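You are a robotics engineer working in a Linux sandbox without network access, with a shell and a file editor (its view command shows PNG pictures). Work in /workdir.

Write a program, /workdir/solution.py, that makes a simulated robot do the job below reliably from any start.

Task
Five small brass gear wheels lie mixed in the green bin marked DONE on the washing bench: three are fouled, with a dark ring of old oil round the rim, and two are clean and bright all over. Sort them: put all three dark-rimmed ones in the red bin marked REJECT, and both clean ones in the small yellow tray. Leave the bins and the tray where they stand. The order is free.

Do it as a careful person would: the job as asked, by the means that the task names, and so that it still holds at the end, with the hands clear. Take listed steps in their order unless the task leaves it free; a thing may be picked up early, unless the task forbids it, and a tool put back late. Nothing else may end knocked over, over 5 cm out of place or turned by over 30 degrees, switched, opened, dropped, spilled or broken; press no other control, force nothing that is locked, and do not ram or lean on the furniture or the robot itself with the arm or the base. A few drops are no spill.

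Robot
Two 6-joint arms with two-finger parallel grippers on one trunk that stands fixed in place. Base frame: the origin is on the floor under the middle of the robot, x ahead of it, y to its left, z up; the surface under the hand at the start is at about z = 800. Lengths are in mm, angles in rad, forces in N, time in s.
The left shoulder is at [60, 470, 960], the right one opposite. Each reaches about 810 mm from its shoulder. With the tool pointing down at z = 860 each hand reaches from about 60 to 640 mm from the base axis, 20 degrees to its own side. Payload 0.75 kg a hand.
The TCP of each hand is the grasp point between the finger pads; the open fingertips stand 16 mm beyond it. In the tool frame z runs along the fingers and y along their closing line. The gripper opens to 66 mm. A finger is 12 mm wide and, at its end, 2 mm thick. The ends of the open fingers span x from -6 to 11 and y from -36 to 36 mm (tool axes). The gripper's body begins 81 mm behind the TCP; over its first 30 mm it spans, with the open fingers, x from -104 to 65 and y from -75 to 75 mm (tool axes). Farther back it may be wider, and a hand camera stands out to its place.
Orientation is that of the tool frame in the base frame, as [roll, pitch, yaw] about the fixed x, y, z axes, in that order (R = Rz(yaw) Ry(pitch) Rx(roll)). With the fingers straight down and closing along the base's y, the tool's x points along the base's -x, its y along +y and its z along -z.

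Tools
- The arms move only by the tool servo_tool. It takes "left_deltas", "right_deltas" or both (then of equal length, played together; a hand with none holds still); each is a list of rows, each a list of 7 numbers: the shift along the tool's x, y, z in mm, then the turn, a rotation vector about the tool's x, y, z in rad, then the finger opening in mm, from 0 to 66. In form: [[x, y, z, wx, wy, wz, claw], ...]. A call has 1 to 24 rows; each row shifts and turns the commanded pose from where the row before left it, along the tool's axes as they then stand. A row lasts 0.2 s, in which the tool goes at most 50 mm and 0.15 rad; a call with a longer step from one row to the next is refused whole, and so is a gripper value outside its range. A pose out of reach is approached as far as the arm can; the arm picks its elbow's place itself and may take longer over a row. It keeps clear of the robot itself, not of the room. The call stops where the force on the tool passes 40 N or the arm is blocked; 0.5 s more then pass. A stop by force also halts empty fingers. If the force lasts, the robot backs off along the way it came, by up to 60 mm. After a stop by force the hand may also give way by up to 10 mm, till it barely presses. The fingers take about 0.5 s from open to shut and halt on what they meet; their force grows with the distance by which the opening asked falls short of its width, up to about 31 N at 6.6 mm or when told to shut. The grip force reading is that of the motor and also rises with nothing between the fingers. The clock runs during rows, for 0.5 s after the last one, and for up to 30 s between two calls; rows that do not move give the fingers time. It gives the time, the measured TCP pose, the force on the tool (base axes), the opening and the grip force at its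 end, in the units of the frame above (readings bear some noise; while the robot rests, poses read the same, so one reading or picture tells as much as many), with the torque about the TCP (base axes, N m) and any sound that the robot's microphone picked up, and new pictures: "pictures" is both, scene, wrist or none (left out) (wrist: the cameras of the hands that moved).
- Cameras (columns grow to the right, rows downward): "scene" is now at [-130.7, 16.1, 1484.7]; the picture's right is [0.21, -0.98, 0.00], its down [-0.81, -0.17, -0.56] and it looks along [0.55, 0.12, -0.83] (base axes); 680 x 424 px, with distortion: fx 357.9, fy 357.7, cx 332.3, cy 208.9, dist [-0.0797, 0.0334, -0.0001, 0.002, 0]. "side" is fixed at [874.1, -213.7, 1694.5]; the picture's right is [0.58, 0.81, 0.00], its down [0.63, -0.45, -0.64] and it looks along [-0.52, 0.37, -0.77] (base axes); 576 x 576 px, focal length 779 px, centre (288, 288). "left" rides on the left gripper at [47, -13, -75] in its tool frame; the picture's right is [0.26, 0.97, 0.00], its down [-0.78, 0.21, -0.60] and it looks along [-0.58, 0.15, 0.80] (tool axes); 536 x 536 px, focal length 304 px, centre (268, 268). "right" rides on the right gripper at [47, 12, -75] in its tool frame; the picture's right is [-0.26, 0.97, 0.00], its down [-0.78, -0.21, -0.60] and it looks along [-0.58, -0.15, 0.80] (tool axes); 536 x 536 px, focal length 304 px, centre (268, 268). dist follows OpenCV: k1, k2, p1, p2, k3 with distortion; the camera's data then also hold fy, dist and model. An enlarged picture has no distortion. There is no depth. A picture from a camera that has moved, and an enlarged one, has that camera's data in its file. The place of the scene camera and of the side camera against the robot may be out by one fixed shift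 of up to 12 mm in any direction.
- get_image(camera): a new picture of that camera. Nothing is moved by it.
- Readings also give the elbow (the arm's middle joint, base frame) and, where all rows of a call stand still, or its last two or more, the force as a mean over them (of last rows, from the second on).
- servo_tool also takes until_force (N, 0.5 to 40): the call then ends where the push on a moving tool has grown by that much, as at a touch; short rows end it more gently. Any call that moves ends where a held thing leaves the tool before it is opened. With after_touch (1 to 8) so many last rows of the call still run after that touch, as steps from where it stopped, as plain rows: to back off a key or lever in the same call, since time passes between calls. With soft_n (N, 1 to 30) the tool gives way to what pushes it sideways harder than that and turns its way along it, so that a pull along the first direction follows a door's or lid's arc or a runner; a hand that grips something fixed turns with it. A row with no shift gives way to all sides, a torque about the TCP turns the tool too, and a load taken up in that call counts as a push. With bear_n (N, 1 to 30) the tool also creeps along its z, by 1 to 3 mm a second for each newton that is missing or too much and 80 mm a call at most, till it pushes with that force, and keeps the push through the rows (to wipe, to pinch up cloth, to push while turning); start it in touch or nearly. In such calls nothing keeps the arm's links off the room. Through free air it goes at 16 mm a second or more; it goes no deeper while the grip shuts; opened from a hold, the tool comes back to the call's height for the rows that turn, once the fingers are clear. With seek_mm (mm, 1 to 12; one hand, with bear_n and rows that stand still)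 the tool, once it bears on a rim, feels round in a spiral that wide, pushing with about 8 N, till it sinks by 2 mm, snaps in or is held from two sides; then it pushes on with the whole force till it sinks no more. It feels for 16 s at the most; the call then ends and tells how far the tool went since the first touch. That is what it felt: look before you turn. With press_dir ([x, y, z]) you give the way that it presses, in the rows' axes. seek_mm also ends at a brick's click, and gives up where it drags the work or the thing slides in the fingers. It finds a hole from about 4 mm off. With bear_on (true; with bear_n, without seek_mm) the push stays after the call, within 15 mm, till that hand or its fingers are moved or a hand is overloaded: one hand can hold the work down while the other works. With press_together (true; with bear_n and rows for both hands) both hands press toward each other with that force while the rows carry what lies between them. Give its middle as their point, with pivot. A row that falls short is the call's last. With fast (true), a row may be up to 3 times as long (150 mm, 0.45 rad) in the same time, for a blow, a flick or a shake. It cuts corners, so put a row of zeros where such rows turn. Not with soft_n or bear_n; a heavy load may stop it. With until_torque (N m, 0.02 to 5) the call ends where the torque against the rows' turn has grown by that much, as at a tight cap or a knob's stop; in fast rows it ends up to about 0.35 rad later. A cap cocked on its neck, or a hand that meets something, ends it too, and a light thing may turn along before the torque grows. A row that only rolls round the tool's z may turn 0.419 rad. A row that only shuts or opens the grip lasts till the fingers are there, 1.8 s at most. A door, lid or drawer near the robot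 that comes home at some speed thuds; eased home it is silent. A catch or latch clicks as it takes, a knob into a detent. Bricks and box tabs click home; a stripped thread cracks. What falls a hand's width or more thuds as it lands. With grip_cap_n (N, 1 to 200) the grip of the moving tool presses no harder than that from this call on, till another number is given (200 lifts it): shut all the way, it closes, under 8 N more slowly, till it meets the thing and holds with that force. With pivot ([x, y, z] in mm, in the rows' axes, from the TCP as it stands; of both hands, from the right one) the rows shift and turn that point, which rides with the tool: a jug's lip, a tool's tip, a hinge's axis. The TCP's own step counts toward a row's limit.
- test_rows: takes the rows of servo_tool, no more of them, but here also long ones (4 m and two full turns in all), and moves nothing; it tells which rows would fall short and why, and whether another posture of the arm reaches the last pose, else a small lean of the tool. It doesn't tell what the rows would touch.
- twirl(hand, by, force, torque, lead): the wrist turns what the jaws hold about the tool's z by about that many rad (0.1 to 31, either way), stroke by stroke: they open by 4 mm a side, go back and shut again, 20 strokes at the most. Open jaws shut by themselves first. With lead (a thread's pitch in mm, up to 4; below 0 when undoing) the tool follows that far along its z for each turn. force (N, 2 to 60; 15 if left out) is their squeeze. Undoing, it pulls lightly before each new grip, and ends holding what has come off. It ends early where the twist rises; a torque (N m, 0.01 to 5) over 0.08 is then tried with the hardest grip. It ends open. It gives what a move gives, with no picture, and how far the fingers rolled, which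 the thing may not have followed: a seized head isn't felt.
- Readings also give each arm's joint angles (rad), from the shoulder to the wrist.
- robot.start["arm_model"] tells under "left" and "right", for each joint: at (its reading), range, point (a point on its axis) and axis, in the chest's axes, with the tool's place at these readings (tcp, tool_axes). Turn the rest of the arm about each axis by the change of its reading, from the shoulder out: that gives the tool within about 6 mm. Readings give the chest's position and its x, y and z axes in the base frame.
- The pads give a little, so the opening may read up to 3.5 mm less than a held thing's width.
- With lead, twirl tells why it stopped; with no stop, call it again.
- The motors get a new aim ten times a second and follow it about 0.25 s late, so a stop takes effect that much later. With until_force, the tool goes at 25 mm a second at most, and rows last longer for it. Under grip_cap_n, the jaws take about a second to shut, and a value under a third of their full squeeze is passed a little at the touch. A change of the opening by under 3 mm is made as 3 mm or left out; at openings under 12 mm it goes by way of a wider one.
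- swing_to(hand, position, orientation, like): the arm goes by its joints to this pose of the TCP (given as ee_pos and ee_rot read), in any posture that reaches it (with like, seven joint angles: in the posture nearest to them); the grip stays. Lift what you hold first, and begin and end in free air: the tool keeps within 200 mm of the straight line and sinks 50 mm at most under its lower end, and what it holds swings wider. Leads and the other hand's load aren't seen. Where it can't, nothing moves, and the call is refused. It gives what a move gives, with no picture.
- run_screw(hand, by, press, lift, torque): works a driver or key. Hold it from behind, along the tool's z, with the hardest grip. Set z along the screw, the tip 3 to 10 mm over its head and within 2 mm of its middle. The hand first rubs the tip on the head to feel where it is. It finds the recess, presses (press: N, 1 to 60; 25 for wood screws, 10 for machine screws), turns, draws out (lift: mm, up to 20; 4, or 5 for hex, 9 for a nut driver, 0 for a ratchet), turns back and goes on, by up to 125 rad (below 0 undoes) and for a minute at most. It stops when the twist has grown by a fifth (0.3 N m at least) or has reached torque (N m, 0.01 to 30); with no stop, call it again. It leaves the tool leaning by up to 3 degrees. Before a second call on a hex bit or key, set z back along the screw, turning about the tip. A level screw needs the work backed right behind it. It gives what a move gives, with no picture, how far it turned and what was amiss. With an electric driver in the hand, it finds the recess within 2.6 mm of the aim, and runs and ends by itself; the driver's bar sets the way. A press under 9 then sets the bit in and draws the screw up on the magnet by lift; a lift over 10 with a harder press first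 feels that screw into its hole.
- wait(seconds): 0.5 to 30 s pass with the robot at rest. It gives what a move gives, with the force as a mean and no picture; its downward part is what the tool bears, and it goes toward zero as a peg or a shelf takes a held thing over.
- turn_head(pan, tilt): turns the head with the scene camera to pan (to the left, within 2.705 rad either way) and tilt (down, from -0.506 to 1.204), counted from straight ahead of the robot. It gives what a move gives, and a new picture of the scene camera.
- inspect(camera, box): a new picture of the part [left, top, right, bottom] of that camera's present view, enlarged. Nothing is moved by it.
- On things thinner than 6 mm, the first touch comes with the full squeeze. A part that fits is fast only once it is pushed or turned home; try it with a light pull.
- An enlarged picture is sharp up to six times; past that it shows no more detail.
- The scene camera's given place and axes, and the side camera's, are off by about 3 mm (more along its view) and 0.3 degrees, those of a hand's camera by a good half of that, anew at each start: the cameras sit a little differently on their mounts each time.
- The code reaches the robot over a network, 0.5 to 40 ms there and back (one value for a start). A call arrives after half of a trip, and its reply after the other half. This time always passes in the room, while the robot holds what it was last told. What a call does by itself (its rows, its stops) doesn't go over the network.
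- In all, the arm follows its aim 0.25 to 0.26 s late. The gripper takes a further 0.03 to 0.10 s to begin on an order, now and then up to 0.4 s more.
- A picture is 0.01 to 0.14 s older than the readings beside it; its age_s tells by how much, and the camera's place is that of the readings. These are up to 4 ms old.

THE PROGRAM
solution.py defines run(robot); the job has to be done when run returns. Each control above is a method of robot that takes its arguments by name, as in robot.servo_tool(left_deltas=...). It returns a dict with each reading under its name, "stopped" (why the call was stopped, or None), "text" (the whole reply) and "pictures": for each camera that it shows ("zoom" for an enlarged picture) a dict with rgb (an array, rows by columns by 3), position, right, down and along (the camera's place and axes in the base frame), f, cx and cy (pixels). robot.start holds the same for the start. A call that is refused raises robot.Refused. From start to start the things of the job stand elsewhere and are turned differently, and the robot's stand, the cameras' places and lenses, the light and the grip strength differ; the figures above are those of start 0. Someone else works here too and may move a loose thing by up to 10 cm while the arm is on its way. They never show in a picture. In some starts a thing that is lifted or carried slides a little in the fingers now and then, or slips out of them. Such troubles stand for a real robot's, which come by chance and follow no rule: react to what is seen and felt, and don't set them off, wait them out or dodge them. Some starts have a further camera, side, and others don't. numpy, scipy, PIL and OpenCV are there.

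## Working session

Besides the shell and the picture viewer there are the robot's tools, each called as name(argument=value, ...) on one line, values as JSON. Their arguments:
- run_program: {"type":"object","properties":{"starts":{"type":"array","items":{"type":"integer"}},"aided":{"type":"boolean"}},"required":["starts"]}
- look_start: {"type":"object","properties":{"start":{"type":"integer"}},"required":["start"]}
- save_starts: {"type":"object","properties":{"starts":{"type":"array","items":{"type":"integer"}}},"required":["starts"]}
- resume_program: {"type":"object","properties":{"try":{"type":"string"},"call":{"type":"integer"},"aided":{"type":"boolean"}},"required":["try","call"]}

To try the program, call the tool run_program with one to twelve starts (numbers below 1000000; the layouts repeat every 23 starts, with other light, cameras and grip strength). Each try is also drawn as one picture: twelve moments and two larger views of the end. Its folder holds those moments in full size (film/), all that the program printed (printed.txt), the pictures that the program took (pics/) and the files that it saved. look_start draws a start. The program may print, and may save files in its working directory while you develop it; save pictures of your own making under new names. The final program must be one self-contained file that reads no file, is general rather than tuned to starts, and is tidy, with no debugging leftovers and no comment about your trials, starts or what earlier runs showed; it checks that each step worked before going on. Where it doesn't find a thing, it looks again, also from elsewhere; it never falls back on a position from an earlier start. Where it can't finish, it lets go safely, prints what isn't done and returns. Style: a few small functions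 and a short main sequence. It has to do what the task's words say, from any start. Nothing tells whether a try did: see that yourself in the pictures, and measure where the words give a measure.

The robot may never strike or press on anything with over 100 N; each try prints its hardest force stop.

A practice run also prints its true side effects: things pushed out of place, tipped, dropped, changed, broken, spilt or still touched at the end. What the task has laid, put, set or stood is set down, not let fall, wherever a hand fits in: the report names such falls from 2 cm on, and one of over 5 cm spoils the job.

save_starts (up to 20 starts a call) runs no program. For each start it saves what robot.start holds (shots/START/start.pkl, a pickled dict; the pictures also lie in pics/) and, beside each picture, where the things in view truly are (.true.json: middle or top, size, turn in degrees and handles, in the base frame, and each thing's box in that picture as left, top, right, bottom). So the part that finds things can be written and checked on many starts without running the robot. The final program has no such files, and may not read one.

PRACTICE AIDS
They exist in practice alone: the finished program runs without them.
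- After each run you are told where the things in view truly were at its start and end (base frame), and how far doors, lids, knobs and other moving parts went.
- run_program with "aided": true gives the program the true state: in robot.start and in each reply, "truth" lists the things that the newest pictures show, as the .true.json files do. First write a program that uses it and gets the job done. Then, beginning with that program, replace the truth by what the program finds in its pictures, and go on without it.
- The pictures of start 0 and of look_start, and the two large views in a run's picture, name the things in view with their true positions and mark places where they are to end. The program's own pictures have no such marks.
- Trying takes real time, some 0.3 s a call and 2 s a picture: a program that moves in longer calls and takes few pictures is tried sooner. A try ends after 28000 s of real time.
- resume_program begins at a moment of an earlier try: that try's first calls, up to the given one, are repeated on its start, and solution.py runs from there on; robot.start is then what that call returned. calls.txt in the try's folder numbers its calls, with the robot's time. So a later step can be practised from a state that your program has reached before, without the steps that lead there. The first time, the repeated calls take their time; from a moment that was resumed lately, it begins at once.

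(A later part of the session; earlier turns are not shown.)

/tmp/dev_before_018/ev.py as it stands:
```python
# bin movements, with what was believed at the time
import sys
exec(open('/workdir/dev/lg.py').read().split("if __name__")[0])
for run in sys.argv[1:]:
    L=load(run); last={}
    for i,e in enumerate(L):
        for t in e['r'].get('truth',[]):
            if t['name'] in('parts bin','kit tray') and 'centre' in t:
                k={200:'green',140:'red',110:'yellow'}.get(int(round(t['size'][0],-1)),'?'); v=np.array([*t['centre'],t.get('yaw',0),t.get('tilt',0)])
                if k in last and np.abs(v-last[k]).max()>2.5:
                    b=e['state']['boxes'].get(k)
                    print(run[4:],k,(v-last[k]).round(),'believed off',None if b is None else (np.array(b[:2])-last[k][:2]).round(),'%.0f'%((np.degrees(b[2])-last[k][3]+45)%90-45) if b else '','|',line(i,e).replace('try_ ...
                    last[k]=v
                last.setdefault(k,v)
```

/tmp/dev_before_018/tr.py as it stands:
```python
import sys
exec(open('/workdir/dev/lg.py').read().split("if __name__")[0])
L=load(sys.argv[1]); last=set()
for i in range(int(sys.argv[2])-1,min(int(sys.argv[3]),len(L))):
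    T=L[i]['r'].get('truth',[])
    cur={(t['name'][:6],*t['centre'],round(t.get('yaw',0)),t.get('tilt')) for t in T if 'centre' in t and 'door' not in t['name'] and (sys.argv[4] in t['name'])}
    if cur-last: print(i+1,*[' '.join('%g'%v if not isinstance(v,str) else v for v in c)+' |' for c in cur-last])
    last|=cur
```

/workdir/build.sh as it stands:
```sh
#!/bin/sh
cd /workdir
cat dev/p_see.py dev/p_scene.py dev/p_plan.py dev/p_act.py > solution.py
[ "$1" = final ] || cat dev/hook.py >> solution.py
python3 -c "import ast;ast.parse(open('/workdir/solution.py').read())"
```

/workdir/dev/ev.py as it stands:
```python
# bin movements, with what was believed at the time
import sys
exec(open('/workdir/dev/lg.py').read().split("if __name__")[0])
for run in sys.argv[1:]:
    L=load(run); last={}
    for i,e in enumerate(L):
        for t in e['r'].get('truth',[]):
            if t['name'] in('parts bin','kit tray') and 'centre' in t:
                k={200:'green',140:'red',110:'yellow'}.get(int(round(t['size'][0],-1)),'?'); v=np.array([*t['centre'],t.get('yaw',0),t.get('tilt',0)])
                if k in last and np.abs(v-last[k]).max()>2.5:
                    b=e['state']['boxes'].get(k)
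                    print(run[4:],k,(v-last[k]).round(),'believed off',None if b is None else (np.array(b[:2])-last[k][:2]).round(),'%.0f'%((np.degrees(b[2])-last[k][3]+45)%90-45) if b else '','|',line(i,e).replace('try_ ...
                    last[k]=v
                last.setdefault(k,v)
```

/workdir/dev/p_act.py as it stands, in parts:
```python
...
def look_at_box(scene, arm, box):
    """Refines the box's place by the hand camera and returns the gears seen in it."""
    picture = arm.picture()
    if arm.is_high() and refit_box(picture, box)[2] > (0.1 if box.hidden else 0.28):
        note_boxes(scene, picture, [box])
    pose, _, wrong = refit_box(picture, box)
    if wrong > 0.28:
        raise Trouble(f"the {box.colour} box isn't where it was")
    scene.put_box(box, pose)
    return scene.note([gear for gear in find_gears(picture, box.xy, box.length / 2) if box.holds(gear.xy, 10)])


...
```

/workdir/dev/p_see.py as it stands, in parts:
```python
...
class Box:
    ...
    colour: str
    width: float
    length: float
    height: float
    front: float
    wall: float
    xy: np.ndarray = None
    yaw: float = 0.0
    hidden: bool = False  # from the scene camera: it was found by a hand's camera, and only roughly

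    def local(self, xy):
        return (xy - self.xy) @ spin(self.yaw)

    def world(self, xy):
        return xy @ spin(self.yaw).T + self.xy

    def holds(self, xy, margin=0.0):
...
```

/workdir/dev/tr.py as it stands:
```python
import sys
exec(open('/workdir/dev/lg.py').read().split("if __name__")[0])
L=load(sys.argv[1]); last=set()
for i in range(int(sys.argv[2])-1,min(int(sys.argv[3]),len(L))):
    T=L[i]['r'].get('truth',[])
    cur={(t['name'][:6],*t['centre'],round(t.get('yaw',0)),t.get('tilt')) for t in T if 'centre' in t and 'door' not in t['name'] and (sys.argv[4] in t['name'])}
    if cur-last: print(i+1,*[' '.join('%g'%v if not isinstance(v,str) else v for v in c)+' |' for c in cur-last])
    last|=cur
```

run_program(starts=[43,46,57,58,59,60], aided=true)

```text
start 43: the program ran to its end; ended at 376 s after 244 calls; force stops 0; side effects: none; picture: runs/019_start43/film.png
truly, at the start (base frame, mm): oily pinion middle [455.0, 62.0, 812.0], turned 90.0 degrees; inspection reject bin top [470.0, 293.0, 804.0], turned 72.0 degrees; oily pinion middle [405.0, 92.0, 812.0], turned 90.0 degrees; oily pinion middle [505.0, 32.0, 812.0], turned 90.0 degrees; brass pinion middle [405.0, 32.0, 812.0], turned 90.0 degrees; first kit tray top [420.0, -158.0, 803.0], turned -180.0 degrees; brass pinion middle [505.0, 92.0, 812.0], turned 90.0 degrees; kit tray middle [420.0, -158.0, 820.0], turned 179.0 degrees; parts bin middle [455.0, 62.0, 845.0], turned -90.0 degrees; parts bin middle [470.0, 293.0, 835.0], turned 72.0 degrees; wash button middle [692.0, 195.0, 962.0], slid to -0.0 (shut 0.0, open 4.0); ultrasonic cleaner power switch middle [686.0, 80.0, 957.0], turned to 0.0 degrees (shut 0.0, open 90.0); drying cabinet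 door middle [628.0, -311.0, 1000.0], turned to 0.0 degrees (shut 0.0, open 110.0); wash time dial middle [686.0, 140.0, 882.0], turned to 0.0 degrees (shut 0.0, open 60.0)
truly, at the end (base frame, mm): oily pinion middle [416.0, 308.0, 812.0], turned 15.0 degrees; inspection reject bin top [470.0, 293.0, 804.0], turned 72.0 degrees; oily pinion middle [462.0, 295.0, 812.0], turned 74.0 degrees; oily pinion middle [506.0, 267.0, 812.0], turned 97.0 degrees; brass pinion middle [413.0, -148.0, 811.0], turned 87.0 degrees; first kit tray top [420.0, -158.0, 803.0], turned -180.0 degrees; brass pinion middle [424.0, -189.0, 811.0], turned -69.0 degrees; drying heat dial middle [637.0, -555.0, 1025.0], turned to 0.0 degrees (shut 0.0, open 120.0); drying cabinet power switch middle [636.0, -665.0, 1025.0], turned to 0.0 degrees (shut 0.0, open 90.0); sponge middle [430.0, -880.0, 816.0]
truly, parts that move: wash button slides from 0 (shut) to 4 (open) mm: -0 at the start, -0 to -0 on the way, -0 at the end; ultrasonic cleaner power switch turns from 0 (shut) to 90 (open) degrees: 0 at the start, 0 to 0 on the way, 0 at the end; drying cabinet door turns from 0 (shut) to 110 (open) degrees: 0 at the start, 0 to 0 on the way, 0 at the end; wash time dial turns from 0 (shut) to 60 (open) degrees: 0 at the start, 0 to 0 on the way, 0 at the end; drying heat dial turns from 0 (shut) to 120 (open) degrees: 0 at the start, 0 to 0 on the way, 0 at the end; drying cabinet power switch turns from 0 (shut) to 90 (open) degrees: 0 at the start, 0 to 0 on the way, 0 at the end; washing bench first drawer slides from 0 (shut) to 331 (open) mm: 0 at the start, 0 to 0 on the way, 0 at the end; cleaner lid turns from 0 (shut) to 100 (open) degrees: -0 at the start, -0 to -0 on the way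, -0 at the end
6 left fouled [457.  77.] -> red 
   STOP call 16 stopped in row 7 (left hand): the held thing left the tool; the commanded pose is now the measured one
Trouble: the gear slipped out of the left hand.
22 left fouled [501.  32.] -> red 
Trouble: the fouled gear has moved.
32 left fouled [405.  98.] -> red 
Trouble: the fouled gear has moved.
42 left fouled [404.  91.] -> red 
   DROP at [418. 134. 946.] 54
Trouble: the gear slipped out of the left hand.
61 left fouled [415. 134.] -> red 
   DROP at [416. 141. 947.] 72
Trouble: the gear slipped out of the left hand.
79 left fouled [413. 129.] -> red 
   DROP at [416. 139. 946.] 90
Trouble: the gear slipped out of the left hand.
97 left fouled [407. 133.] -> red 
119 right clean [401.  32.] -> yellow 
144 left fouled [447.  71.] -> red 
168 left fouled [528.  15.] -> red 
190 left clean [502.  94.] -> green [390.  24.]
   STOP call 209 stopped in row 5 (left hand): the held thing left the tool; the commanded pose is now the measured one
Trouble: the gear slipped out of the left hand.
215 right clean [388.  -5.] -> yellow 
Done: 3 of 3 fouled gears are in the red box.
Done: 2 of 2 clean gears are in the yellow box.

start 46: the program ran to its end; ended at 483 s after 320 calls; force stops 0; side effects: none; picture: runs/019_start46/film.png
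truly, at the start (base frame, mm): oily pinion middle [455.0, 131.0, 812.0], turned 90.0 degrees; inspection reject bin top [452.0, 396.0, 804.0], turned 132.0 degrees; oily pinion middle [405.0, 161.0, 812.0], turned 90.0 degrees; oily pinion middle [505.0, 101.0, 812.0], turned 90.0 degrees; brass pinion middle [405.0, 101.0, 812.0], turned 90.0 degrees; first kit tray top [411.0, -170.0, 803.0], turned -11.0 degrees; brass pinion middle [505.0, 161.0, 812.0], turned 90.0 degrees; kit tray middle [411.0, -170.0, 820.0], turned -13.0 degrees; parts bin middle [455.0, 131.0, 845.0], turned -90.0 degrees; parts bin middle [452.0, 396.0, 835.0], turned 132.0 degrees; wash button middle [692.0, 195.0, 962.0], slid to -0.0 (shut 0.0, open 4.0); drying cabinet door middle [628.0, -311.0, 1000.0], turned to 0.0 degrees (shut 0.0, open 110.0); ultrasonic cleaner power switch middle [686.0, 80.0, 957.0], turned to 0.0 degrees (shut 0.0, open 90.0)
truly, at the end (base frame, mm): oily pinion middle [471.0, 434.0, 812.0], turned -12.0 degrees; inspection reject bin top [452.0, 396.0, 804.0], turned 132.0 degrees; oily pinion middle [472.0, 364.0, 812.0], turned 48.0 degrees; oily pinion middle [416.0, 384.0, 822.0], turned 63.0 degrees; brass pinion middle [417.0, -153.0, 811.0], turned -74.0 degrees; first kit tray top [411.0, -170.0, 803.0], turned -11.0 degrees; brass pinion middle [411.0, -190.0, 811.0], turned 22.0 degrees; parts bin middle [452.0, 396.0, 835.0], turned 132.0 degrees; drying heat dial middle [636.0, -555.0, 1025.0], turned to 0.0 degrees (shut 0.0, open 120.0); drying cabinet power switch middle [636.0, -665.0, 1025.0], turned to 0.0 degrees (shut 0.0, open 90.0); sponge middle [430.0, -880.0, 816.0]
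truly, parts that move: wash button slides from 0 (shut) to 4 (open) mm: -0 at the start, -0 to -0 on the way, -0 at the end; drying cabinet door turns from 0 (shut) to 110 (open) degrees: 0 at the start, 0 to 0 on the way, 0 at the end; ultrasonic cleaner power switch turns from 0 (shut) to 90 (open) degrees: 0 at the start, 0 to 0 on the way, 0 at the end; drying heat dial turns from 0 (shut) to 120 (open) degrees: 0 at the start, 0 to 0 on the way, 0 at the end; drying cabinet power switch turns from 0 (shut) to 90 (open) degrees: 0 at the start, 0 to 0 on the way, 0 at the end; wash time dial turns from 0 (shut) to 60 (open) degrees: 0 at the start, 0 to 0 on the way, 0 at the end; washing bench first drawer slides from 0 (shut) to 331 (open) mm: 0 at the start, 0 to 0 on the way, 0 at the end; cleaner lid turns from 0 (shut) to 100 (open) degrees: -0 at the start, -0 to -0 on the way, -0 at the end
6 left fouled [464. 130.] -> red 
   STOP call 18 stopped in row 6 (left hand): the held thing left the tool; the commanded pose is now the measured one
Trouble: the gear slipped out of the left hand.
24 left fouled [506.  93.] -> red 
   DROP at [453. 360. 959.] 37
Trouble: the gear slipped out of the left hand.
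79 left fouled [445. 131.] -> red 
   STOP call 91 stopped in row 8 (left hand): the held thing left the tool; the commanded pose is now the measured one
Trouble: the gear slipped out of the left hand.
98 left fouled [404. 160.] -> red 
Trouble: the left hand missed the gear.
115 left fouled [436. 131.] -> red 
   DROP at [441. 207. 945.] 126
Trouble: the gear slipped out of the left hand.
133 left fouled [436. 193.] -> red 
160 right clean [394.  96.] -> yellow 
   STOP call 171 stopped in row 8 (right hand): the held thing left the tool; the commanded pose is now the measured one
Trouble: the gear slipped out of the right hand.
177 left fouled [344. 130.] -> red 
   STOP call 188 stopped in row 7 (left hand): the held thing left the tool; the commanded pose is now the measured one
Trouble: the gear slipped out of the left hand.
195 left fouled [349. 129.] -> red 
216 left clean [389.  65.] -> green [391. -36.]
240 right clean [394. -38.] -> yellow 
264 left clean [494. 160.] -> green [355. -60.]
284 right clean [355. -61.] -> yellow 
Done: 3 of 3 fouled gears are in the red box.
Done: 2 of 2 clean gears are in the yellow box.

start 57: the program ran to its end; ended at 559 s after 381 calls; force stops 1, the hardest at 43 N; side effects: none; picture: runs/019_start57/film.png
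truly, at the start (base frame, mm): oily pinion middle [405.0, 91.0, 812.0], turned 90.0 degrees; inspection reject bin top [434.0, 398.0, 804.0], turned -7.0 degrees; oily pinion middle [355.0, 121.0, 812.0], turned 90.0 degrees; oily pinion middle [455.0, 61.0, 812.0], turned 90.0 degrees; brass pinion middle [355.0, 61.0, 812.0], turned 90.0 degrees; first kit tray top [466.0, -147.0, 803.0], turned -162.0 degrees; brass pinion middle [455.0, 121.0, 812.0], turned 90.0 degrees; parts bin middle [434.0, 398.0, 835.0], turned -7.0 degrees; parts bin middle [405.0, 91.0, 845.0], turned -90.0 degrees; wash button middle [642.0, 195.0, 962.0], slid to -0.0 (shut 0.0, open 4.0); kit tray middle [466.0, -147.0, 820.0], turned -163.0 degrees; ultrasonic cleaner power switch middle [636.0, 80.0, 957.0], turned to 0.0 degrees (shut 0.0, open 90.0); wash time dial middle [636.0, 140.0, 882.0], turned to 0.0 degrees (shut 0.0, open 60.0); cleaner lid middle [688.0, 390.0, 953.0], turned to -0.0 degrees (shut 0.0, open 100.0); drying cabinet door middle [578.0, -311.0, 1000.0], turned to 0.0 degrees (shut 0.0, open 110.0); washing bench first drawer middle [448.0, 120.0, 676.0], slid to 0.0 (shut 0.0, open 331.0)
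truly, at the end (base frame, mm): oily pinion middle [422.0, 350.0, 812.0], turned 64.0 degrees; inspection reject bin top [440.0, 392.0, 804.0], turned -6.0 degrees; oily pinion middle [473.0, 345.0, 812.0], turned 151.0 degrees; oily pinion middle [438.0, 456.0, 812.0], turned -102.0 degrees; brass pinion middle [451.0, -152.0, 811.0], turned 22.0 degrees; first kit tray top [466.0, -147.0, 803.0], turned -162.0 degrees; brass pinion middle [495.0, -140.0, 821.0], turned 120.0 degrees; drying heat dial middle [586.0, -555.0, 1025.0], turned to 0.0 degrees (shut 0.0, open 120.0); drying cabinet power switch middle [586.0, -665.0, 1025.0], turned to 0.0 degrees (shut 0.0, open 90.0); parts bin middle [440.0, 392.0, 835.0], turned -6.0 degrees; sponge middle [380.0, -880.0, 816.0]; side panel middle [455.0, 890.0, 815.0], turned -90.0 degrees
truly, parts that move: wash button slides from 0 (shut) to 4 (open) mm: -0 at the start, -0 to -0 on the way, -0 at the end; ultrasonic cleaner power switch turns from 0 (shut) to 90 (open) degrees: 0 at the start, 0 to 0 on the way, 0 at the end; wash time dial turns from 0 (shut) to 60 (open) degrees: 0 at the start, 0 to 0 on the way, 0 at the end; cleaner lid turns from 0 (shut) to 100 (open) degrees: -0 at the start, -0 to -0 on the way, -0 at the end; drying cabinet door turns from 0 (shut) to 110 (open) degrees: 0 at the start, 0 to 0 on the way, 0 at the end; washing bench first drawer slides from 0 (shut) to 331 (open) mm: 0 at the start, 0 to 0 on the way, 0 at the end; drying heat dial turns from 0 (shut) to 120 (open) degrees: 0 at the start, 0 to 0 on the way, 0 at the end; drying cabinet power switch turns from 0 (shut) to 90 (open) degrees: 0 at the start, 0 to 0 on the way, 0 at the end
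6 left fouled [410.  95.] -> red 
   DROP at [422. 181. 946.] 18
Trouble: the gear slipped out of the left hand.
25 left fouled [366. 130.] -> red 
   DROP at [413. 299. 949.] 37
Trouble: the gear slipped out of the left hand.
44 left fouled [382. 236.] -> red 
   DROP at [401. 296. 959.] 70
Trouble: the gear slipped out of the left hand.
77 left fouled [461.  70.] -> red 
Trouble: the fouled gear has moved.
87 left fouled [421. 164.] -> red 
   DROP at [421. 185. 945.] 99
Trouble: the gear slipped out of the left hand.
106 left fouled [421. 178.] -> red 
   STOP call 116 stopped in row 7 (left hand): the held thing left the tool; the commanded pose is now the measured one
Trouble: the gear slipped out of the left hand.
122 left fouled [419. 176.] -> red 
   STOP call 133 stopped in row 7 (left hand): the held thing left the tool; the commanded pose is now the measured one
Trouble: the gear slipped out of the left hand.
139 left fouled [419. 173.] -> red 
166 left fouled [401. 278.] -> red 
   STOP call 182 stopped in row 1 (left hand): the force on the tool passed its limit at 43 N (the readings are from after the stop); the commanded pose is now the mea
Trouble: the left hand was stopped.
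188 right clean [359.  74.] -> yellow 
212 left fouled [396. 271.] -> red 
   STOP call 227 stopped in row 1 (left hand): the held thing left the tool; the commanded pose is now the measured one
Trouble: the gear slipped out of the left hand.
238 left fouled [372.  23.] -> red 
263 left clean [458. 132.] -> green [359.  60.]
   STOP call 272 stopped in row 7 (left hand): the held thing left the tool; the commanded pose is now the measured one
Trouble: the gear slipped out of the left hand.
313 left clean [445. 136.] -> green [347.  60.]
336 right clean [348.  59.] -> yellow 
Done: 3 of 3 fouled gears are in the red box.
Done: 2 of 2 clean gears are in the yellow box.

start 58: the program ran to its end; ended at 296 s after 205 calls; force stops 0; side effects: none; picture: runs/019_start58/film.png
truly, at the start (base frame, mm): oily pinion middle [455.0, 154.0, 812.0], turned 90.0 degrees; inspection reject bin top [411.0, 397.0, 804.0], turned 113.0 degrees; oily pinion middle [405.0, 184.0, 812.0], turned 90.0 degrees; oily pinion middle [505.0, 124.0, 812.0], turned 90.0 degrees; brass pinion middle [405.0, 124.0, 812.0], turned 90.0 degrees; first kit tray top [364.0, -48.0, 803.0], turned 67.0 degrees; brass pinion middle [505.0, 184.0, 812.0], turned 90.0 degrees; kit tray middle [364.0, -48.0, 820.0], turned 65.0 degrees; parts bin middle [455.0, 154.0, 845.0], turned -90.0 degrees; parts bin middle [411.0, 397.0, 835.0], turned 113.0 degrees; wash button middle [692.0, 195.0, 962.0], slid to -0.0 (shut 0.0, open 4.0); ultrasonic cleaner power switch middle [686.0, 80.0, 957.0], turned to 0.0 degrees (shut 0.0, open 90.0); washing bench first drawer middle [498.0, 120.0, 676.0], slid to 0.0 (shut 0.0, open 331.0)
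truly, at the end (base frame, mm): oily pinion middle [435.0, 432.0, 812.0], turned -68.0 degrees; inspection reject bin top [411.0, 397.0, 804.0], turned 113.0 degrees; oily pinion middle [357.0, 374.0, 812.0], turned 75.0 degrees; oily pinion middle [403.0, 401.0, 812.0], turned -106.0 degrees; brass pinion middle [372.0, -65.0, 811.0], turned 84.0 degrees; first kit tray top [363.0, -46.0, 803.0], turned 67.0 degrees; brass pinion middle [346.0, -24.0, 811.0], turned 31.0 degrees; parts bin middle [411.0, 397.0, 835.0], turned 113.0 degrees; sponge middle [430.0, -880.0, 816.0]; drying heat dial middle [636.0, -555.0, 1025.0], turned to 0.0 degrees (shut 0.0, open 120.0); drying cabinet power switch middle [636.0, -665.0, 1025.0], turned to 0.0 degrees (shut 0.0, open 90.0)
truly, parts that move: wash button slides from 0 (shut) to 4 (open) mm: -0 at the start, -0 to -0 on the way, -0 at the end; ultrasonic cleaner power switch turns from 0 (shut) to 90 (open) degrees: 0 at the start, 0 to 0 on the way, 0 at the end; washing bench first drawer slides from 0 (shut) to 331 (open) mm: 0 at the start, 0 to 0 on the way, 0 at the end; drying heat dial turns from 0 (shut) to 120 (open) degrees: 0 at the start, 0 to 0 on the way, 0 at the end; drying cabinet power switch turns from 0 (shut) to 90 (open) degrees: 0 at the start, 0 to 0 on the way, 0 at the end; wash time dial turns from 0 (shut) to 60 (open) degrees: 0 at the start, 0 to 0 on the way, 0 at the end; cleaner lid turns from 0 (shut) to 100 (open) degrees: -0 at the start, -0 to -0 on the way, -0 at the end; drying cabinet door turns from 0 (shut) to 110 (open) degrees: 0 at the start, 0 to 0 on the way, 0 at the end
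6 left fouled [453. 154.] -> red 
   DROP at [441. 231. 959.] 20
Trouble: the gear slipped out of the left hand.
27 left fouled [405. 176.] -> red 
   DROP at [405. 370. 952.] 39
Trouble: the gear slipped out of the left hand.
51 left fouled [508. 118.] -> red 
   STOP call 60 stopped in row 9 (left hand): the held thing left the tool; the commanded pose is now the measured one
Trouble: the gear slipped out of the left hand.
66 left fouled [488. 136.] -> red 
   DROP at [456. 232. 949.] 79
Trouble: the gear slipped out of the left hand.
93 left clean [412. 120.] -> yellow 
115 left fouled [441. 222.] -> red 
145 left clean [505. 178.] -> yellow 
170 left fouled [550. 164.] -> red 
Done: 3 of 3 fouled gears are in the red box.
Done: 2 of 2 clean gears are in the yellow box.

start 59: the program ran to its end; ended at 562 s after 387 calls; force stops 1, the hardest at 40 N; side effects: none; picture: runs/019_start59/film.png
truly, at the start (base frame, mm): oily pinion middle [505.0, -64.0, 812.0], turned 90.0 degrees; inspection reject bin top [460.0, 202.0, 804.0], turned -15.0 degrees; oily pinion middle [455.0, -34.0, 812.0], turned 90.0 degrees; oily pinion middle [555.0, -94.0, 812.0], turned 90.0 degrees; brass pinion middle [455.0, -94.0, 812.0], turned 90.0 degrees; first kit tray top [525.0, -343.0, 803.0], turned 156.0 degrees; brass pinion middle [555.0, -34.0, 812.0], turned 90.0 degrees; parts bin middle [505.0, -64.0, 845.0], turned -90.0 degrees; parts bin middle [460.0, 202.0, 835.0], turned -15.0 degrees; kit tray middle [525.0, -343.0, 820.0], turned 154.0 degrees; drying cabinet door middle [678.0, -261.0, 1000.0], turned to 0.0 degrees (shut 0.0, open 110.0)
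truly, at the end (base frame, mm): oily pinion middle [475.0, 199.0, 812.0], turned 81.0 degrees; inspection reject bin top [459.0, 203.0, 804.0], turned -15.0 degrees; oily pinion middle [437.0, 210.0, 812.0], turned 170.0 degrees; oily pinion middle [445.0, 156.0, 812.0], turned -81.0 degrees; brass pinion middle [517.0, -362.0, 811.0], turned -146.0 degrees; first kit tray top [525.0, -343.0, 803.0], turned 156.0 degrees; brass pinion middle [537.0, -320.0, 811.0], turned 100.0 degrees; sponge middle [480.0, -830.0, 816.0]
truly, parts that move: drying cabinet door turns from 0 (shut) to 110 (open) degrees: 0 at the start, 0 to 0 on the way, 0 at the end; ultrasonic cleaner power switch turns from 0 (shut) to 90 (open) degrees: 0 at the start, 0 to 0 on the way, 0 at the end; washing bench first drawer slides from 0 (shut) to 331 (open) mm: 0 at the start, 0 to 0 on the way, 0 at the end; wash time dial turns from 0 (shut) to 60 (open) degrees: 0 at the start, 0 to 0 on the way, 0 at the end; wash button slides from 0 (shut) to 4 (open) mm: -0 at the start, -0 to -0 on the way, -0 at the end; drying heat dial turns from 0 (shut) to 120 (open) degrees: 0 at the start, 0 to 0 on the way, 0 at the end; drying cabinet power switch turns from 0 (shut) to 90 (open) degrees: 0 at the start, 0 to 0 on the way, 0 at the end; cleaner lid turns from 0 (shut) to 100 (open) degrees: -0 at the start, -0 to -0 on the way, -0 at the end
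6 right clean [459. -99.] -> yellow 
Trouble: the right hand missed the gear.
23 right clean [558. -33.] -> yellow 
   DROP at [ 547. -151.  959.] 35
Trouble: the gear slipped out of the right hand.
42 left fouled [457. -31.] -> red 
   DROP at [456.  88. 960.] 62
Trouble: the gear slipped out of the left hand.
69 left fouled [444.  63.] -> red 
   STOP call 78 stopped in row 1 (left hand): the force on the tool passed its limit at 40 N (the readings are from after the stop); the commanded pose is now the mea
Trouble: the left hand missed the gear.
85 right clean [ 540. -124.] -> yellow 
   DROP at [ 530. -162.  946.] 98
Trouble: the gear slipped out of the right hand.
141 right clean [412. -93.] -> yellow 
   DROP at [ 435. -153.  947.] 152
Trouble: the gear slipped out of the right hand.
195 right clean [ 440. -124.] -> yellow 
218 right fouled [508. -68.] -> green [437. -36.]
240 left fouled [437. -36.] -> red 
264 right fouled [562. -80.] -> green [438. -24.]
287 left fouled [439. -25.] -> red 
Trouble: the fouled gear has moved.
298 right clean [ 534. -219.] -> yellow 
319 left fouled [438. -50.] -> red 
351 left fouled [446.  62.] -> red 
Done: 3 of 3 fouled gears are in the red box.
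Done: 2 of 2 clean gears are in the yellow box.

start 60: the program ran to its end; ended at 322 s after 238 calls; force stops 0; side effects: none; picture: runs/019_start60/film.png
truly, at the start (base frame, mm): oily pinion middle [455.0, 163.0, 812.0], turned 90.0 degrees; inspection reject bin top [475.0, 436.0, 804.0], turned -153.0 degrees; oily pinion middle [405.0, 193.0, 812.0], turned 90.0 degrees; oily pinion middle [505.0, 133.0, 812.0], turned 90.0 degrees; brass pinion middle [405.0, 133.0, 812.0], turned 90.0 degrees; first kit tray top [363.0, -49.0, 803.0], turned 126.0 degrees; brass pinion middle [505.0, 193.0, 812.0], turned 90.0 degrees; drying heat dial middle [636.0, -555.0, 1025.0], turned to 0.0 degrees (shut 0.0, open 120.0); drying cabinet door middle [628.0, -311.0, 1000.0], turned to 0.0 degrees (shut 0.0, open 110.0); parts bin middle [475.0, 436.0, 835.0], turned -153.0 degrees; parts bin middle [455.0, 163.0, 845.0], turned -90.0 degrees; cleaner lid middle [738.0, 390.0, 953.0], turned to -0.0 degrees (shut 0.0, open 100.0); wash button middle [692.0, 195.0, 962.0], slid to -0.0 (shut 0.0, open 4.0)
truly, at the end (base frame, mm): oily pinion middle [438.0, 408.0, 812.0], turned 1.0 degrees; inspection reject bin top [475.0, 436.0, 804.0], turned -153.0 degrees; oily pinion middle [436.0, 494.0, 812.0], turned 158.0 degrees; oily pinion middle [478.0, 431.0, 812.0], turned -111.0 degrees; brass pinion middle [354.0, -38.0, 811.0], turned 83.0 degrees; first kit tray top [371.0, -56.0, 803.0], turned 117.0 degrees; brass pinion middle [393.0, -84.0, 811.0], turned -4.0 degrees; parts bin middle [475.0, 436.0, 835.0], turned -153.0 degrees; drying heat dial middle [636.0, -555.0, 1025.0], turned to 0.0 degrees (shut 0.0, open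 120.0); drying cabinet power switch middle [636.0, -665.0, 1025.0], turned to 0.0 degrees (shut 0.0, open 90.0); sponge middle [430.0, -880.0, 816.0]
truly, parts that move: drying heat dial turns from 0 (shut) to 120 (open) degrees: 0 at the start, 0 to 0 on the way, 0 at the end; drying cabinet door turns from 0 (shut) to 110 (open) degrees: 0 at the start, 0 to 0 on the way, 0 at the end; cleaner lid turns from 0 (shut) to 100 (open) degrees: -0 at the start, -0 to -0 on the way, -0 at the end; wash button slides from 0 (shut) to 4 (open) mm: -0 at the start, -0 to -0 on the way, -0 at the end; drying cabinet power switch turns from 0 (shut) to 90 (open) degrees: 0 at the start, 0 to 0 on the way, 0 at the end; wash time dial turns from 0 (shut) to 60 (open) degrees: 0 at the start, 0 to 0 on the way, 0 at the end; ultrasonic cleaner power switch turns from 0 (shut) to 90 (open) degrees: 0 at the start, 0 to 0 on the way, 0 at the end; washing bench first drawer slides from 0 (shut) to 331 (open) mm: 0 at the start, 0 to 0 on the way, 0 at the end
6 left fouled [463. 172.] -> red 
   DROP at [451. 250. 949.] 20
Trouble: the gear slipped out of the left hand.
27 left fouled [401. 190.] -> red 
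   DROP at [406. 210. 953.] 48
Trouble: the gear slipped out of the left hand.
55 left fouled [500. 130.] -> red 
   DROP at [462. 251. 951.] 78
Trouble: the gear slipped out of the left hand.
85 left clean [398. 132.] -> yellow 
   DROP at [392.  77. 955.] 98
Trouble: the gear slipped out of the left hand.
105 left clean [406. 135.] -> yellow 
129 left fouled [447. 187.] -> red 
152 left fouled [401. 201.] -> red 
177 left fouled [441. 216.] -> red 
205 left clean [501. 193.] -> yellow 
   STOP call 224 stopped in row 1 (left hand): the held thing left the tool; the commanded pose is now the measured one
Trouble: the gear slipped out of the left hand.
Done: 3 of 3 fouled gears are in the red box.
Done: 2 of 2 clean gears are in the yellow box.
```

```bash
cd /workdir && python3 dev/lg.py 019_start57 345 363 | cut -c1-150; python3 dev/tr.py 019_start57 340 381 pinion | grep brass | cut -c1-120; python3 dev/ev.py 019_start57 019_start60 | cut -c1-200; python3 dev/lg.py 019_start60 214 232 | cut -c1-150; python3 dev/tr.py 019_start60 210 238 pinion | grep brass | cut -c1-120
```

```text
345 r pick_up/lower n1 aim[324.  60. 806.] [  4.  10. -90.] s556 err[4. 5. 7.] F[13. 22.  6.] 26 w50.8
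346 get_image pick_up/picture
347 r pick_up/look_closely n4 aim[328.  58. 854.] [  4.  10. -90.] s557 err[ -5.  -4. -16.] F[11. 24. -4.] 27 w51.1
348 get_image pick_up/look_closely/look/look_at_gears/picture
349 r pick_up/lower n1 aim[338.  62. 854.] [  4.  10. -90.] s565 err[-4. -5.  0.] F[-11. -20.  -2.] 22 w51.1
350 r pick_up/lower n5 aim[336.  60. 809.] [  4.  10. -90.] s561 err[2. 3. 9.] F[3. 5. 6.] 8 w51.1
351 r pick_up/lower n1 aim[332.  56. 805.] [  4.  10. -90.] s556 err[4. 5. 8.] F[12. 22.  7.] 26 w50.8
352 r pick_up/lower n1 aim[330.  55. 806.] [  4.  10. -90.] s554 err[5. 4. 8.] F[12. 23.  6.] 27 w50.4
353 get_image pick_up/picture
354 r pick_up/set_opening n3 aim[330.  55. 806.] [  4.  10. -90.] s554 err[2. 4. 6.] F[1. 3. 3.] 5 w33.9
355 r hover/travel/rise n9 aim[330.  55. 958.] [  4.  10. -90.] s565 err[-12. -23. -23.] F[ -0.  -0. -10.] 10 w33.9
356 r put_down/hover/travel n24 aim[423. -56. 958.] [16.  6. 69.] s505 err[-41. -11. -13.] F[12. 18.  0.] 21 w33.9
357 r put_down/hover/travel n18 aim[ 492. -139.  958.] [ 25.   3. 186.] s463 err[-65.  -3. -10.] F[10. 13. -2.] 16 w33.9
358 turn_head put_down/put_down/hover/scene_picture
359 get_image put_down/hover/look/look_at_box/picture
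360 r put_down/put_down n7 aim[ 487. -140.  858.] [ 22.   1. 192.] s476 err[-17.  -0.   4.] F[-12. -10.   1.] 16 w33.9
361 get_image put_down/put_down/look/look_at_box/picture
362 r put_down/put_down/lower n5 aim[ 487. -143.  809.] [ 22.   1. 192.] s477 err[-2.  4.  8.] F[-1. -0.  3.] 4 w33.9
363 r put_down/put_down/lower n1 aim[ 487. -146.  807.] [ 22.   1. 192.] s474 err[-1.  5.  8.] F[2. 4. 4.] 6 w33.9
340 brass  451 -152 811 22 0 | oily p 438 456 812 -102 0 | oily p 422 350 812 64 0 | brass  332 59 822 -163 90 | oily p 
347 brass  333 59 821 -165 90 |
350 brass  333 59 821 -166 90 |
352 brass  333 59 822 -166 90 |
354 brass  333 59 822 -168 89 |
355 brass  320 33 944 -170 92 |
356 brass  380 -73 953 -28 104 |
357 brass  429 -143 958 119 74 |
358 brass  429 -144 958 119 74 |
360 brass  472 -141 873 122 77 |
362 brass  487 -139 828 123 77 |
363 brass  488 -142 825 123 77 |
364 brass  495 -138 820 115 90 |
365 brass  495 -140 821 120 90 |
start57 green [-2.  3.  0.  1.  0.] believed off [ 2. 11.] 0 | 132 l pick_up/set_opening n3 aim[419. 175. 806.] [ -1.  17. -90.] s509 err[ 3. -7.  7.] F[ 14. -17.   6.] 23 w34.3
start57 red [ 7. -6.  0.  1.  0.] believed off [5. 7.] 1 | 225 turn_head put_down/put_down/hover/scene_picture
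start60 yellow [-4.  4.  0. -2.  0.] believed off [-5. -5.] 5 | 127 l put_down/put_down/rise n9 aim[339. -41. 958.] [  3.  -9. -56.] s565 err[ -8.  22. -22.] F[ 15. -28.   4.] 32 w41.6
start60 yellow [ 7. -4.  0. -5.  0.] believed off [-7. -5.] 5 | 223 l put_down/put_down/lower n5 aim[371. -70. 808.] [ 16. -15. -45.] s548 err[ 4.  0. 14.] F[-9. 15. 14.] 23 w30.4
start60 yellow [ 5. -7.  0. -1.  0.] believed off [-14.  -1.] 10 | 224 l put_down/put_down/lower n1 aim[366. -64. 800.] [ 16. -15. -45.] s541 err[ 7. -5. 15.] F[-5. 11.  2.] 12 w6.0 STOP
214 get_image pick_up/picture
215 l pick_up/set_opening n3 aim[490. 185. 809.] [16. 19. 54.] s514 err[ 3. -1.  5.] F[ 1. -3.  6.] 7 w31.2
216 l hover/travel/rise n9 aim[490. 185. 958.] [16. 19. 54.] s552 err[-38. -43. -24.] F[  0.   2. -10.] 10 w31.2
217 l put_down/hover/travel n16 aim[370. -70. 958.] [ 16. -15. -45.] s533 err[-36.  39. -24.] F[ 13. -25.   1.] 28 w30.9
218 turn_head put_down/put_down/hover/scene_picture
219 get_image put_down/hover/look/look_at_box/picture
220 l put_down/put_down n7 aim[368. -66. 858.] [ 16. -15. -45.] s538 err[-10.  14.  -6.] F[-12.  21.   0.] 24 w30.9
221 get_image put_down/put_down/look/look_at_box/picture
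222 l put_down/put_down/lower n1 aim[372. -71. 858.] [ 16. -15. -45.] s544 err[-9. 13. -5.] F[-12.  23.  -1.] 26 w30.9
223 l put_down/put_down/lower n5 aim[371. -70. 808.] [ 16. -15. -45.] s548 err[ 4.  0. 14.] F[-9. 15. 14.] 23 w30.4
224 l put_down/put_down/lower n1 aim[366. -64. 800.] [ 16. -15. -45.] s541 err[ 7. -5. 15.] F[-5. 11.  2.] 12 w6.0 STOP
    stopped in row 1 (left hand): the held thing left the tool; the commanded pose is now the measured one
225 l park/travel/rise n9 aim[373. -69. 958.] [ 18. -17. -45.] s521 err[-41.  40. -11.] F[ 11. -21.  -0.] 23 w6.2
226 l take_turn/park/travel n20 aim[ 230.  600. 1050.] [0. 0. 0.] s369 err[-2. -3. -5.] F[-6. -7. -9.] 13 w6.2
227 turn_head take_stock/survey/scene_picture
228 inspect take_stock/survey/zoom_on
229 inspect take_stock/survey/zoom_on
230 inspect take_stock/survey/zoom_on
231 r take_stock/peek/travel n16 aim[338. -95. 988.] [ 0.  0. 53.] s524 err[ 1. -2. -4.] F[-10. -15.  -7.] 20 w66.0
232 get_image take_stock/peek/picture
210 brass  342 -34 811 91 0 | brass  505 193 812 90 0 | oily p 478 431 812 -111 180 | oily p 438 408 812 1 180 | oily p 
215 brass  507 192 812 91 0 |
216 brass  464 152 932 93 3 |
217 brass  347 -37 923 -5 13 |
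220 brass  369 -59 841 -6 12 |
222 brass  374 -65 842 -6 11 |
223 brass  386 -78 812 -5 5 | brass  351 -37 811 86 0 |
224 brass  393 -84 811 -4 0 | brass  355 -42 811 83 0 |
225 brass  354 -38 811 83 0 |
```

```bash
cd /workdir && python3 - <<'EOF'
def sub(path, a, b):
    s=open(path).read(); assert s.count(a)==1,(path,a,s.count(a)); open(path,'w').write(s.replace(a,b))
sub('dev/p_see.py', "# from the scene camera: it was found by a hand's camera, and only roughly", "# not found by the scene camera but by a hand's, and only roughly")
sub('dev/p_act.py', '''    """Refines the box's place by the hand camera and returns the gears seen in it."""
''', '''    """Refines the box's place by the hand camera, or finds it anew if it fits badly; returns the gears seen in it."""
''')
EOF
./build.sh final && awk 'length>120' solution.py; python3 -m pyflakes solution.py 2>&1 | head; wc -l solution.py; grep -n -i -E "start [0-9]|trial run|debug|pickle|open\(|truth" solution.py; cp solution.py dev/final_v2.py; diff dev/final_v1.py solution.py | grep '^>' | cut -c3- | head -120
```

```text
python3.13: No module named pyflakes
1031 solution.py
def apart(one, other):
    return np.linalg.norm(one.xy - other.xy)


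    close: bool = False  # seen from close by
    hidden: bool = False  # not found by the scene camera but by a hand's, and only roughly
    gears += find_lumps(view, gears)
    for gear in gears:
        gear.close = np.linalg.norm(view.eye - (*gear.xy, GEAR_TOP_Z)) < 160
    return gears
        for thing in [*(box for box in self.found_boxes() if not box.hidden), *self.gears, *self.landmarks]:
        A lump counts as a missing gear only as a `guess`, and no gear does if a known one like it is due nearby.
        An unsorted gear keeps a place seen from close by, unless a look from afar finds it well away from there.
            far = 25 if old.xy is None else apart(new, old)
        due, unsorted = set(self.gears) - {old for _, old in pairs}, self.unsorted()
        pairs = [(new, old) for new, old in pairs if old in self.gears
                 or not any(gear.shows == new.shows and apart(new, gear) < 70 for gear in due)]
            old.shows = new.shows
            if new.close or not (old.close and old in unsorted and apart(new, old) < 40):
                old.xy, old.close = new.xy, new.close
def room_for_hand(scene, poses, gear=None):
    """How far the open hand stays from the walls and the gears, as it goes round `gear` or lets one go."""
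    parts = np.vstack([fingers(GRASP_OPENING if gear else RELEASE_OPENING), BODY_TRACK])
    sway = np.maximum(-60 - parts[:, 2], 0).clip(max=25) / 6  # the body lies farther from where it is read
    return (scene.clearance(placed(parts, poses), gear) - sway).min(-1)


def poor_view(scene, poses, gear):
    """The cost of the hand camera seeing the gear at too much of a slant, or behind a wall, on the way down."""
    sight = tool_axes(poses) @ (47, 0, -120)
    slant = np.arctan2(np.linalg.norm(sight[:, :2], axis=1), sight[:, 2])
    line = np.c_[poses[:, :2], np.full(len(poses), GEAR_TOP_Z)] + np.multiply.outer(np.linspace(0.1, 0.9, 12), sight)
    return (np.maximum(slant - 0.88, 0) / 0.04) ** 2 + 5 * np.maximum(10 - scene.clearance(line, gear).min(0), 0)


        cost += tightness(room_for_hand(scene, poses, gear))
        if gear:
            cost += poor_view(scene, poses, gear)
        else:
            cost += tightness(scene.clearance(poses[:, :3] * (1, 1, 0)) - GEAR_RADIUS)
    def is_high(self):
        return self.pose()[2] > LOOK_Z + 40

                 if all(apart(gear, other) > 20 for other in seen if other.shows != "lump")]
    picture, pose, high = arm.picture(), arm.pose(), arm.is_high()
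    glimpsed = [gear for gear, lump in product(scene.gears, seen) if high and apart(gear, lump) < 20]
    """Refines the box's place by the hand camera, or finds it anew if it fits badly; returns the gears seen in it."""
    if arm.is_high() and refit_box(picture, box)[2] > (0.1 if box.hidden else 0.28):
        note_boxes(scene, picture, [box])
    for box in scene.boxes.values():
        if box.xy is None:
            note_boxes(scene, picture, [box])
            box.hidden = box.xy is not None
    scene.note(seen, within=np.inf)
    """Looks with the hands out of the way; whatever is missing then is looked for from closer by and farther round.

    When all seems done but walls hide some of the gears, it looks into every box from above.
    """
    unconfirmed = not scene.unsorted() and sum(gear.shows != "lump" for gear in seen) < len(scene.gears)
        if unconfirmed or not scene.complete():
def look_closely(scene, arm, box, pose, gear):
    """Goes down over the gear, a step farther if it doesn't show, and tells whether it does."""
    for z in (LOOK_Z - 4, GEAR_TOP_Z + 14):
        arm.move(at(pose, gear.xy, z), 20.0)
        if gear in look(scene, arm, box):
            return True
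    return False


def still_fits(scene, pose, gear):
    """Whether the pose, shifted to where the gear has since been seen, is still good."""
    shift = np.linalg.norm(gear.xy - pose[:2])
    return shift < 12 or shift < 25 and room_for_hand(scene, at(pose, gear.xy), gear) > 0


    if gear not in seen and not (box and look_closely(scene, arm, box, pose, gear)):
        look_closely(scene, arm, box, pose, gear)
        if not still_fits(scene, pose, gear):
        gear.shows, gear.close = "lump", False
```

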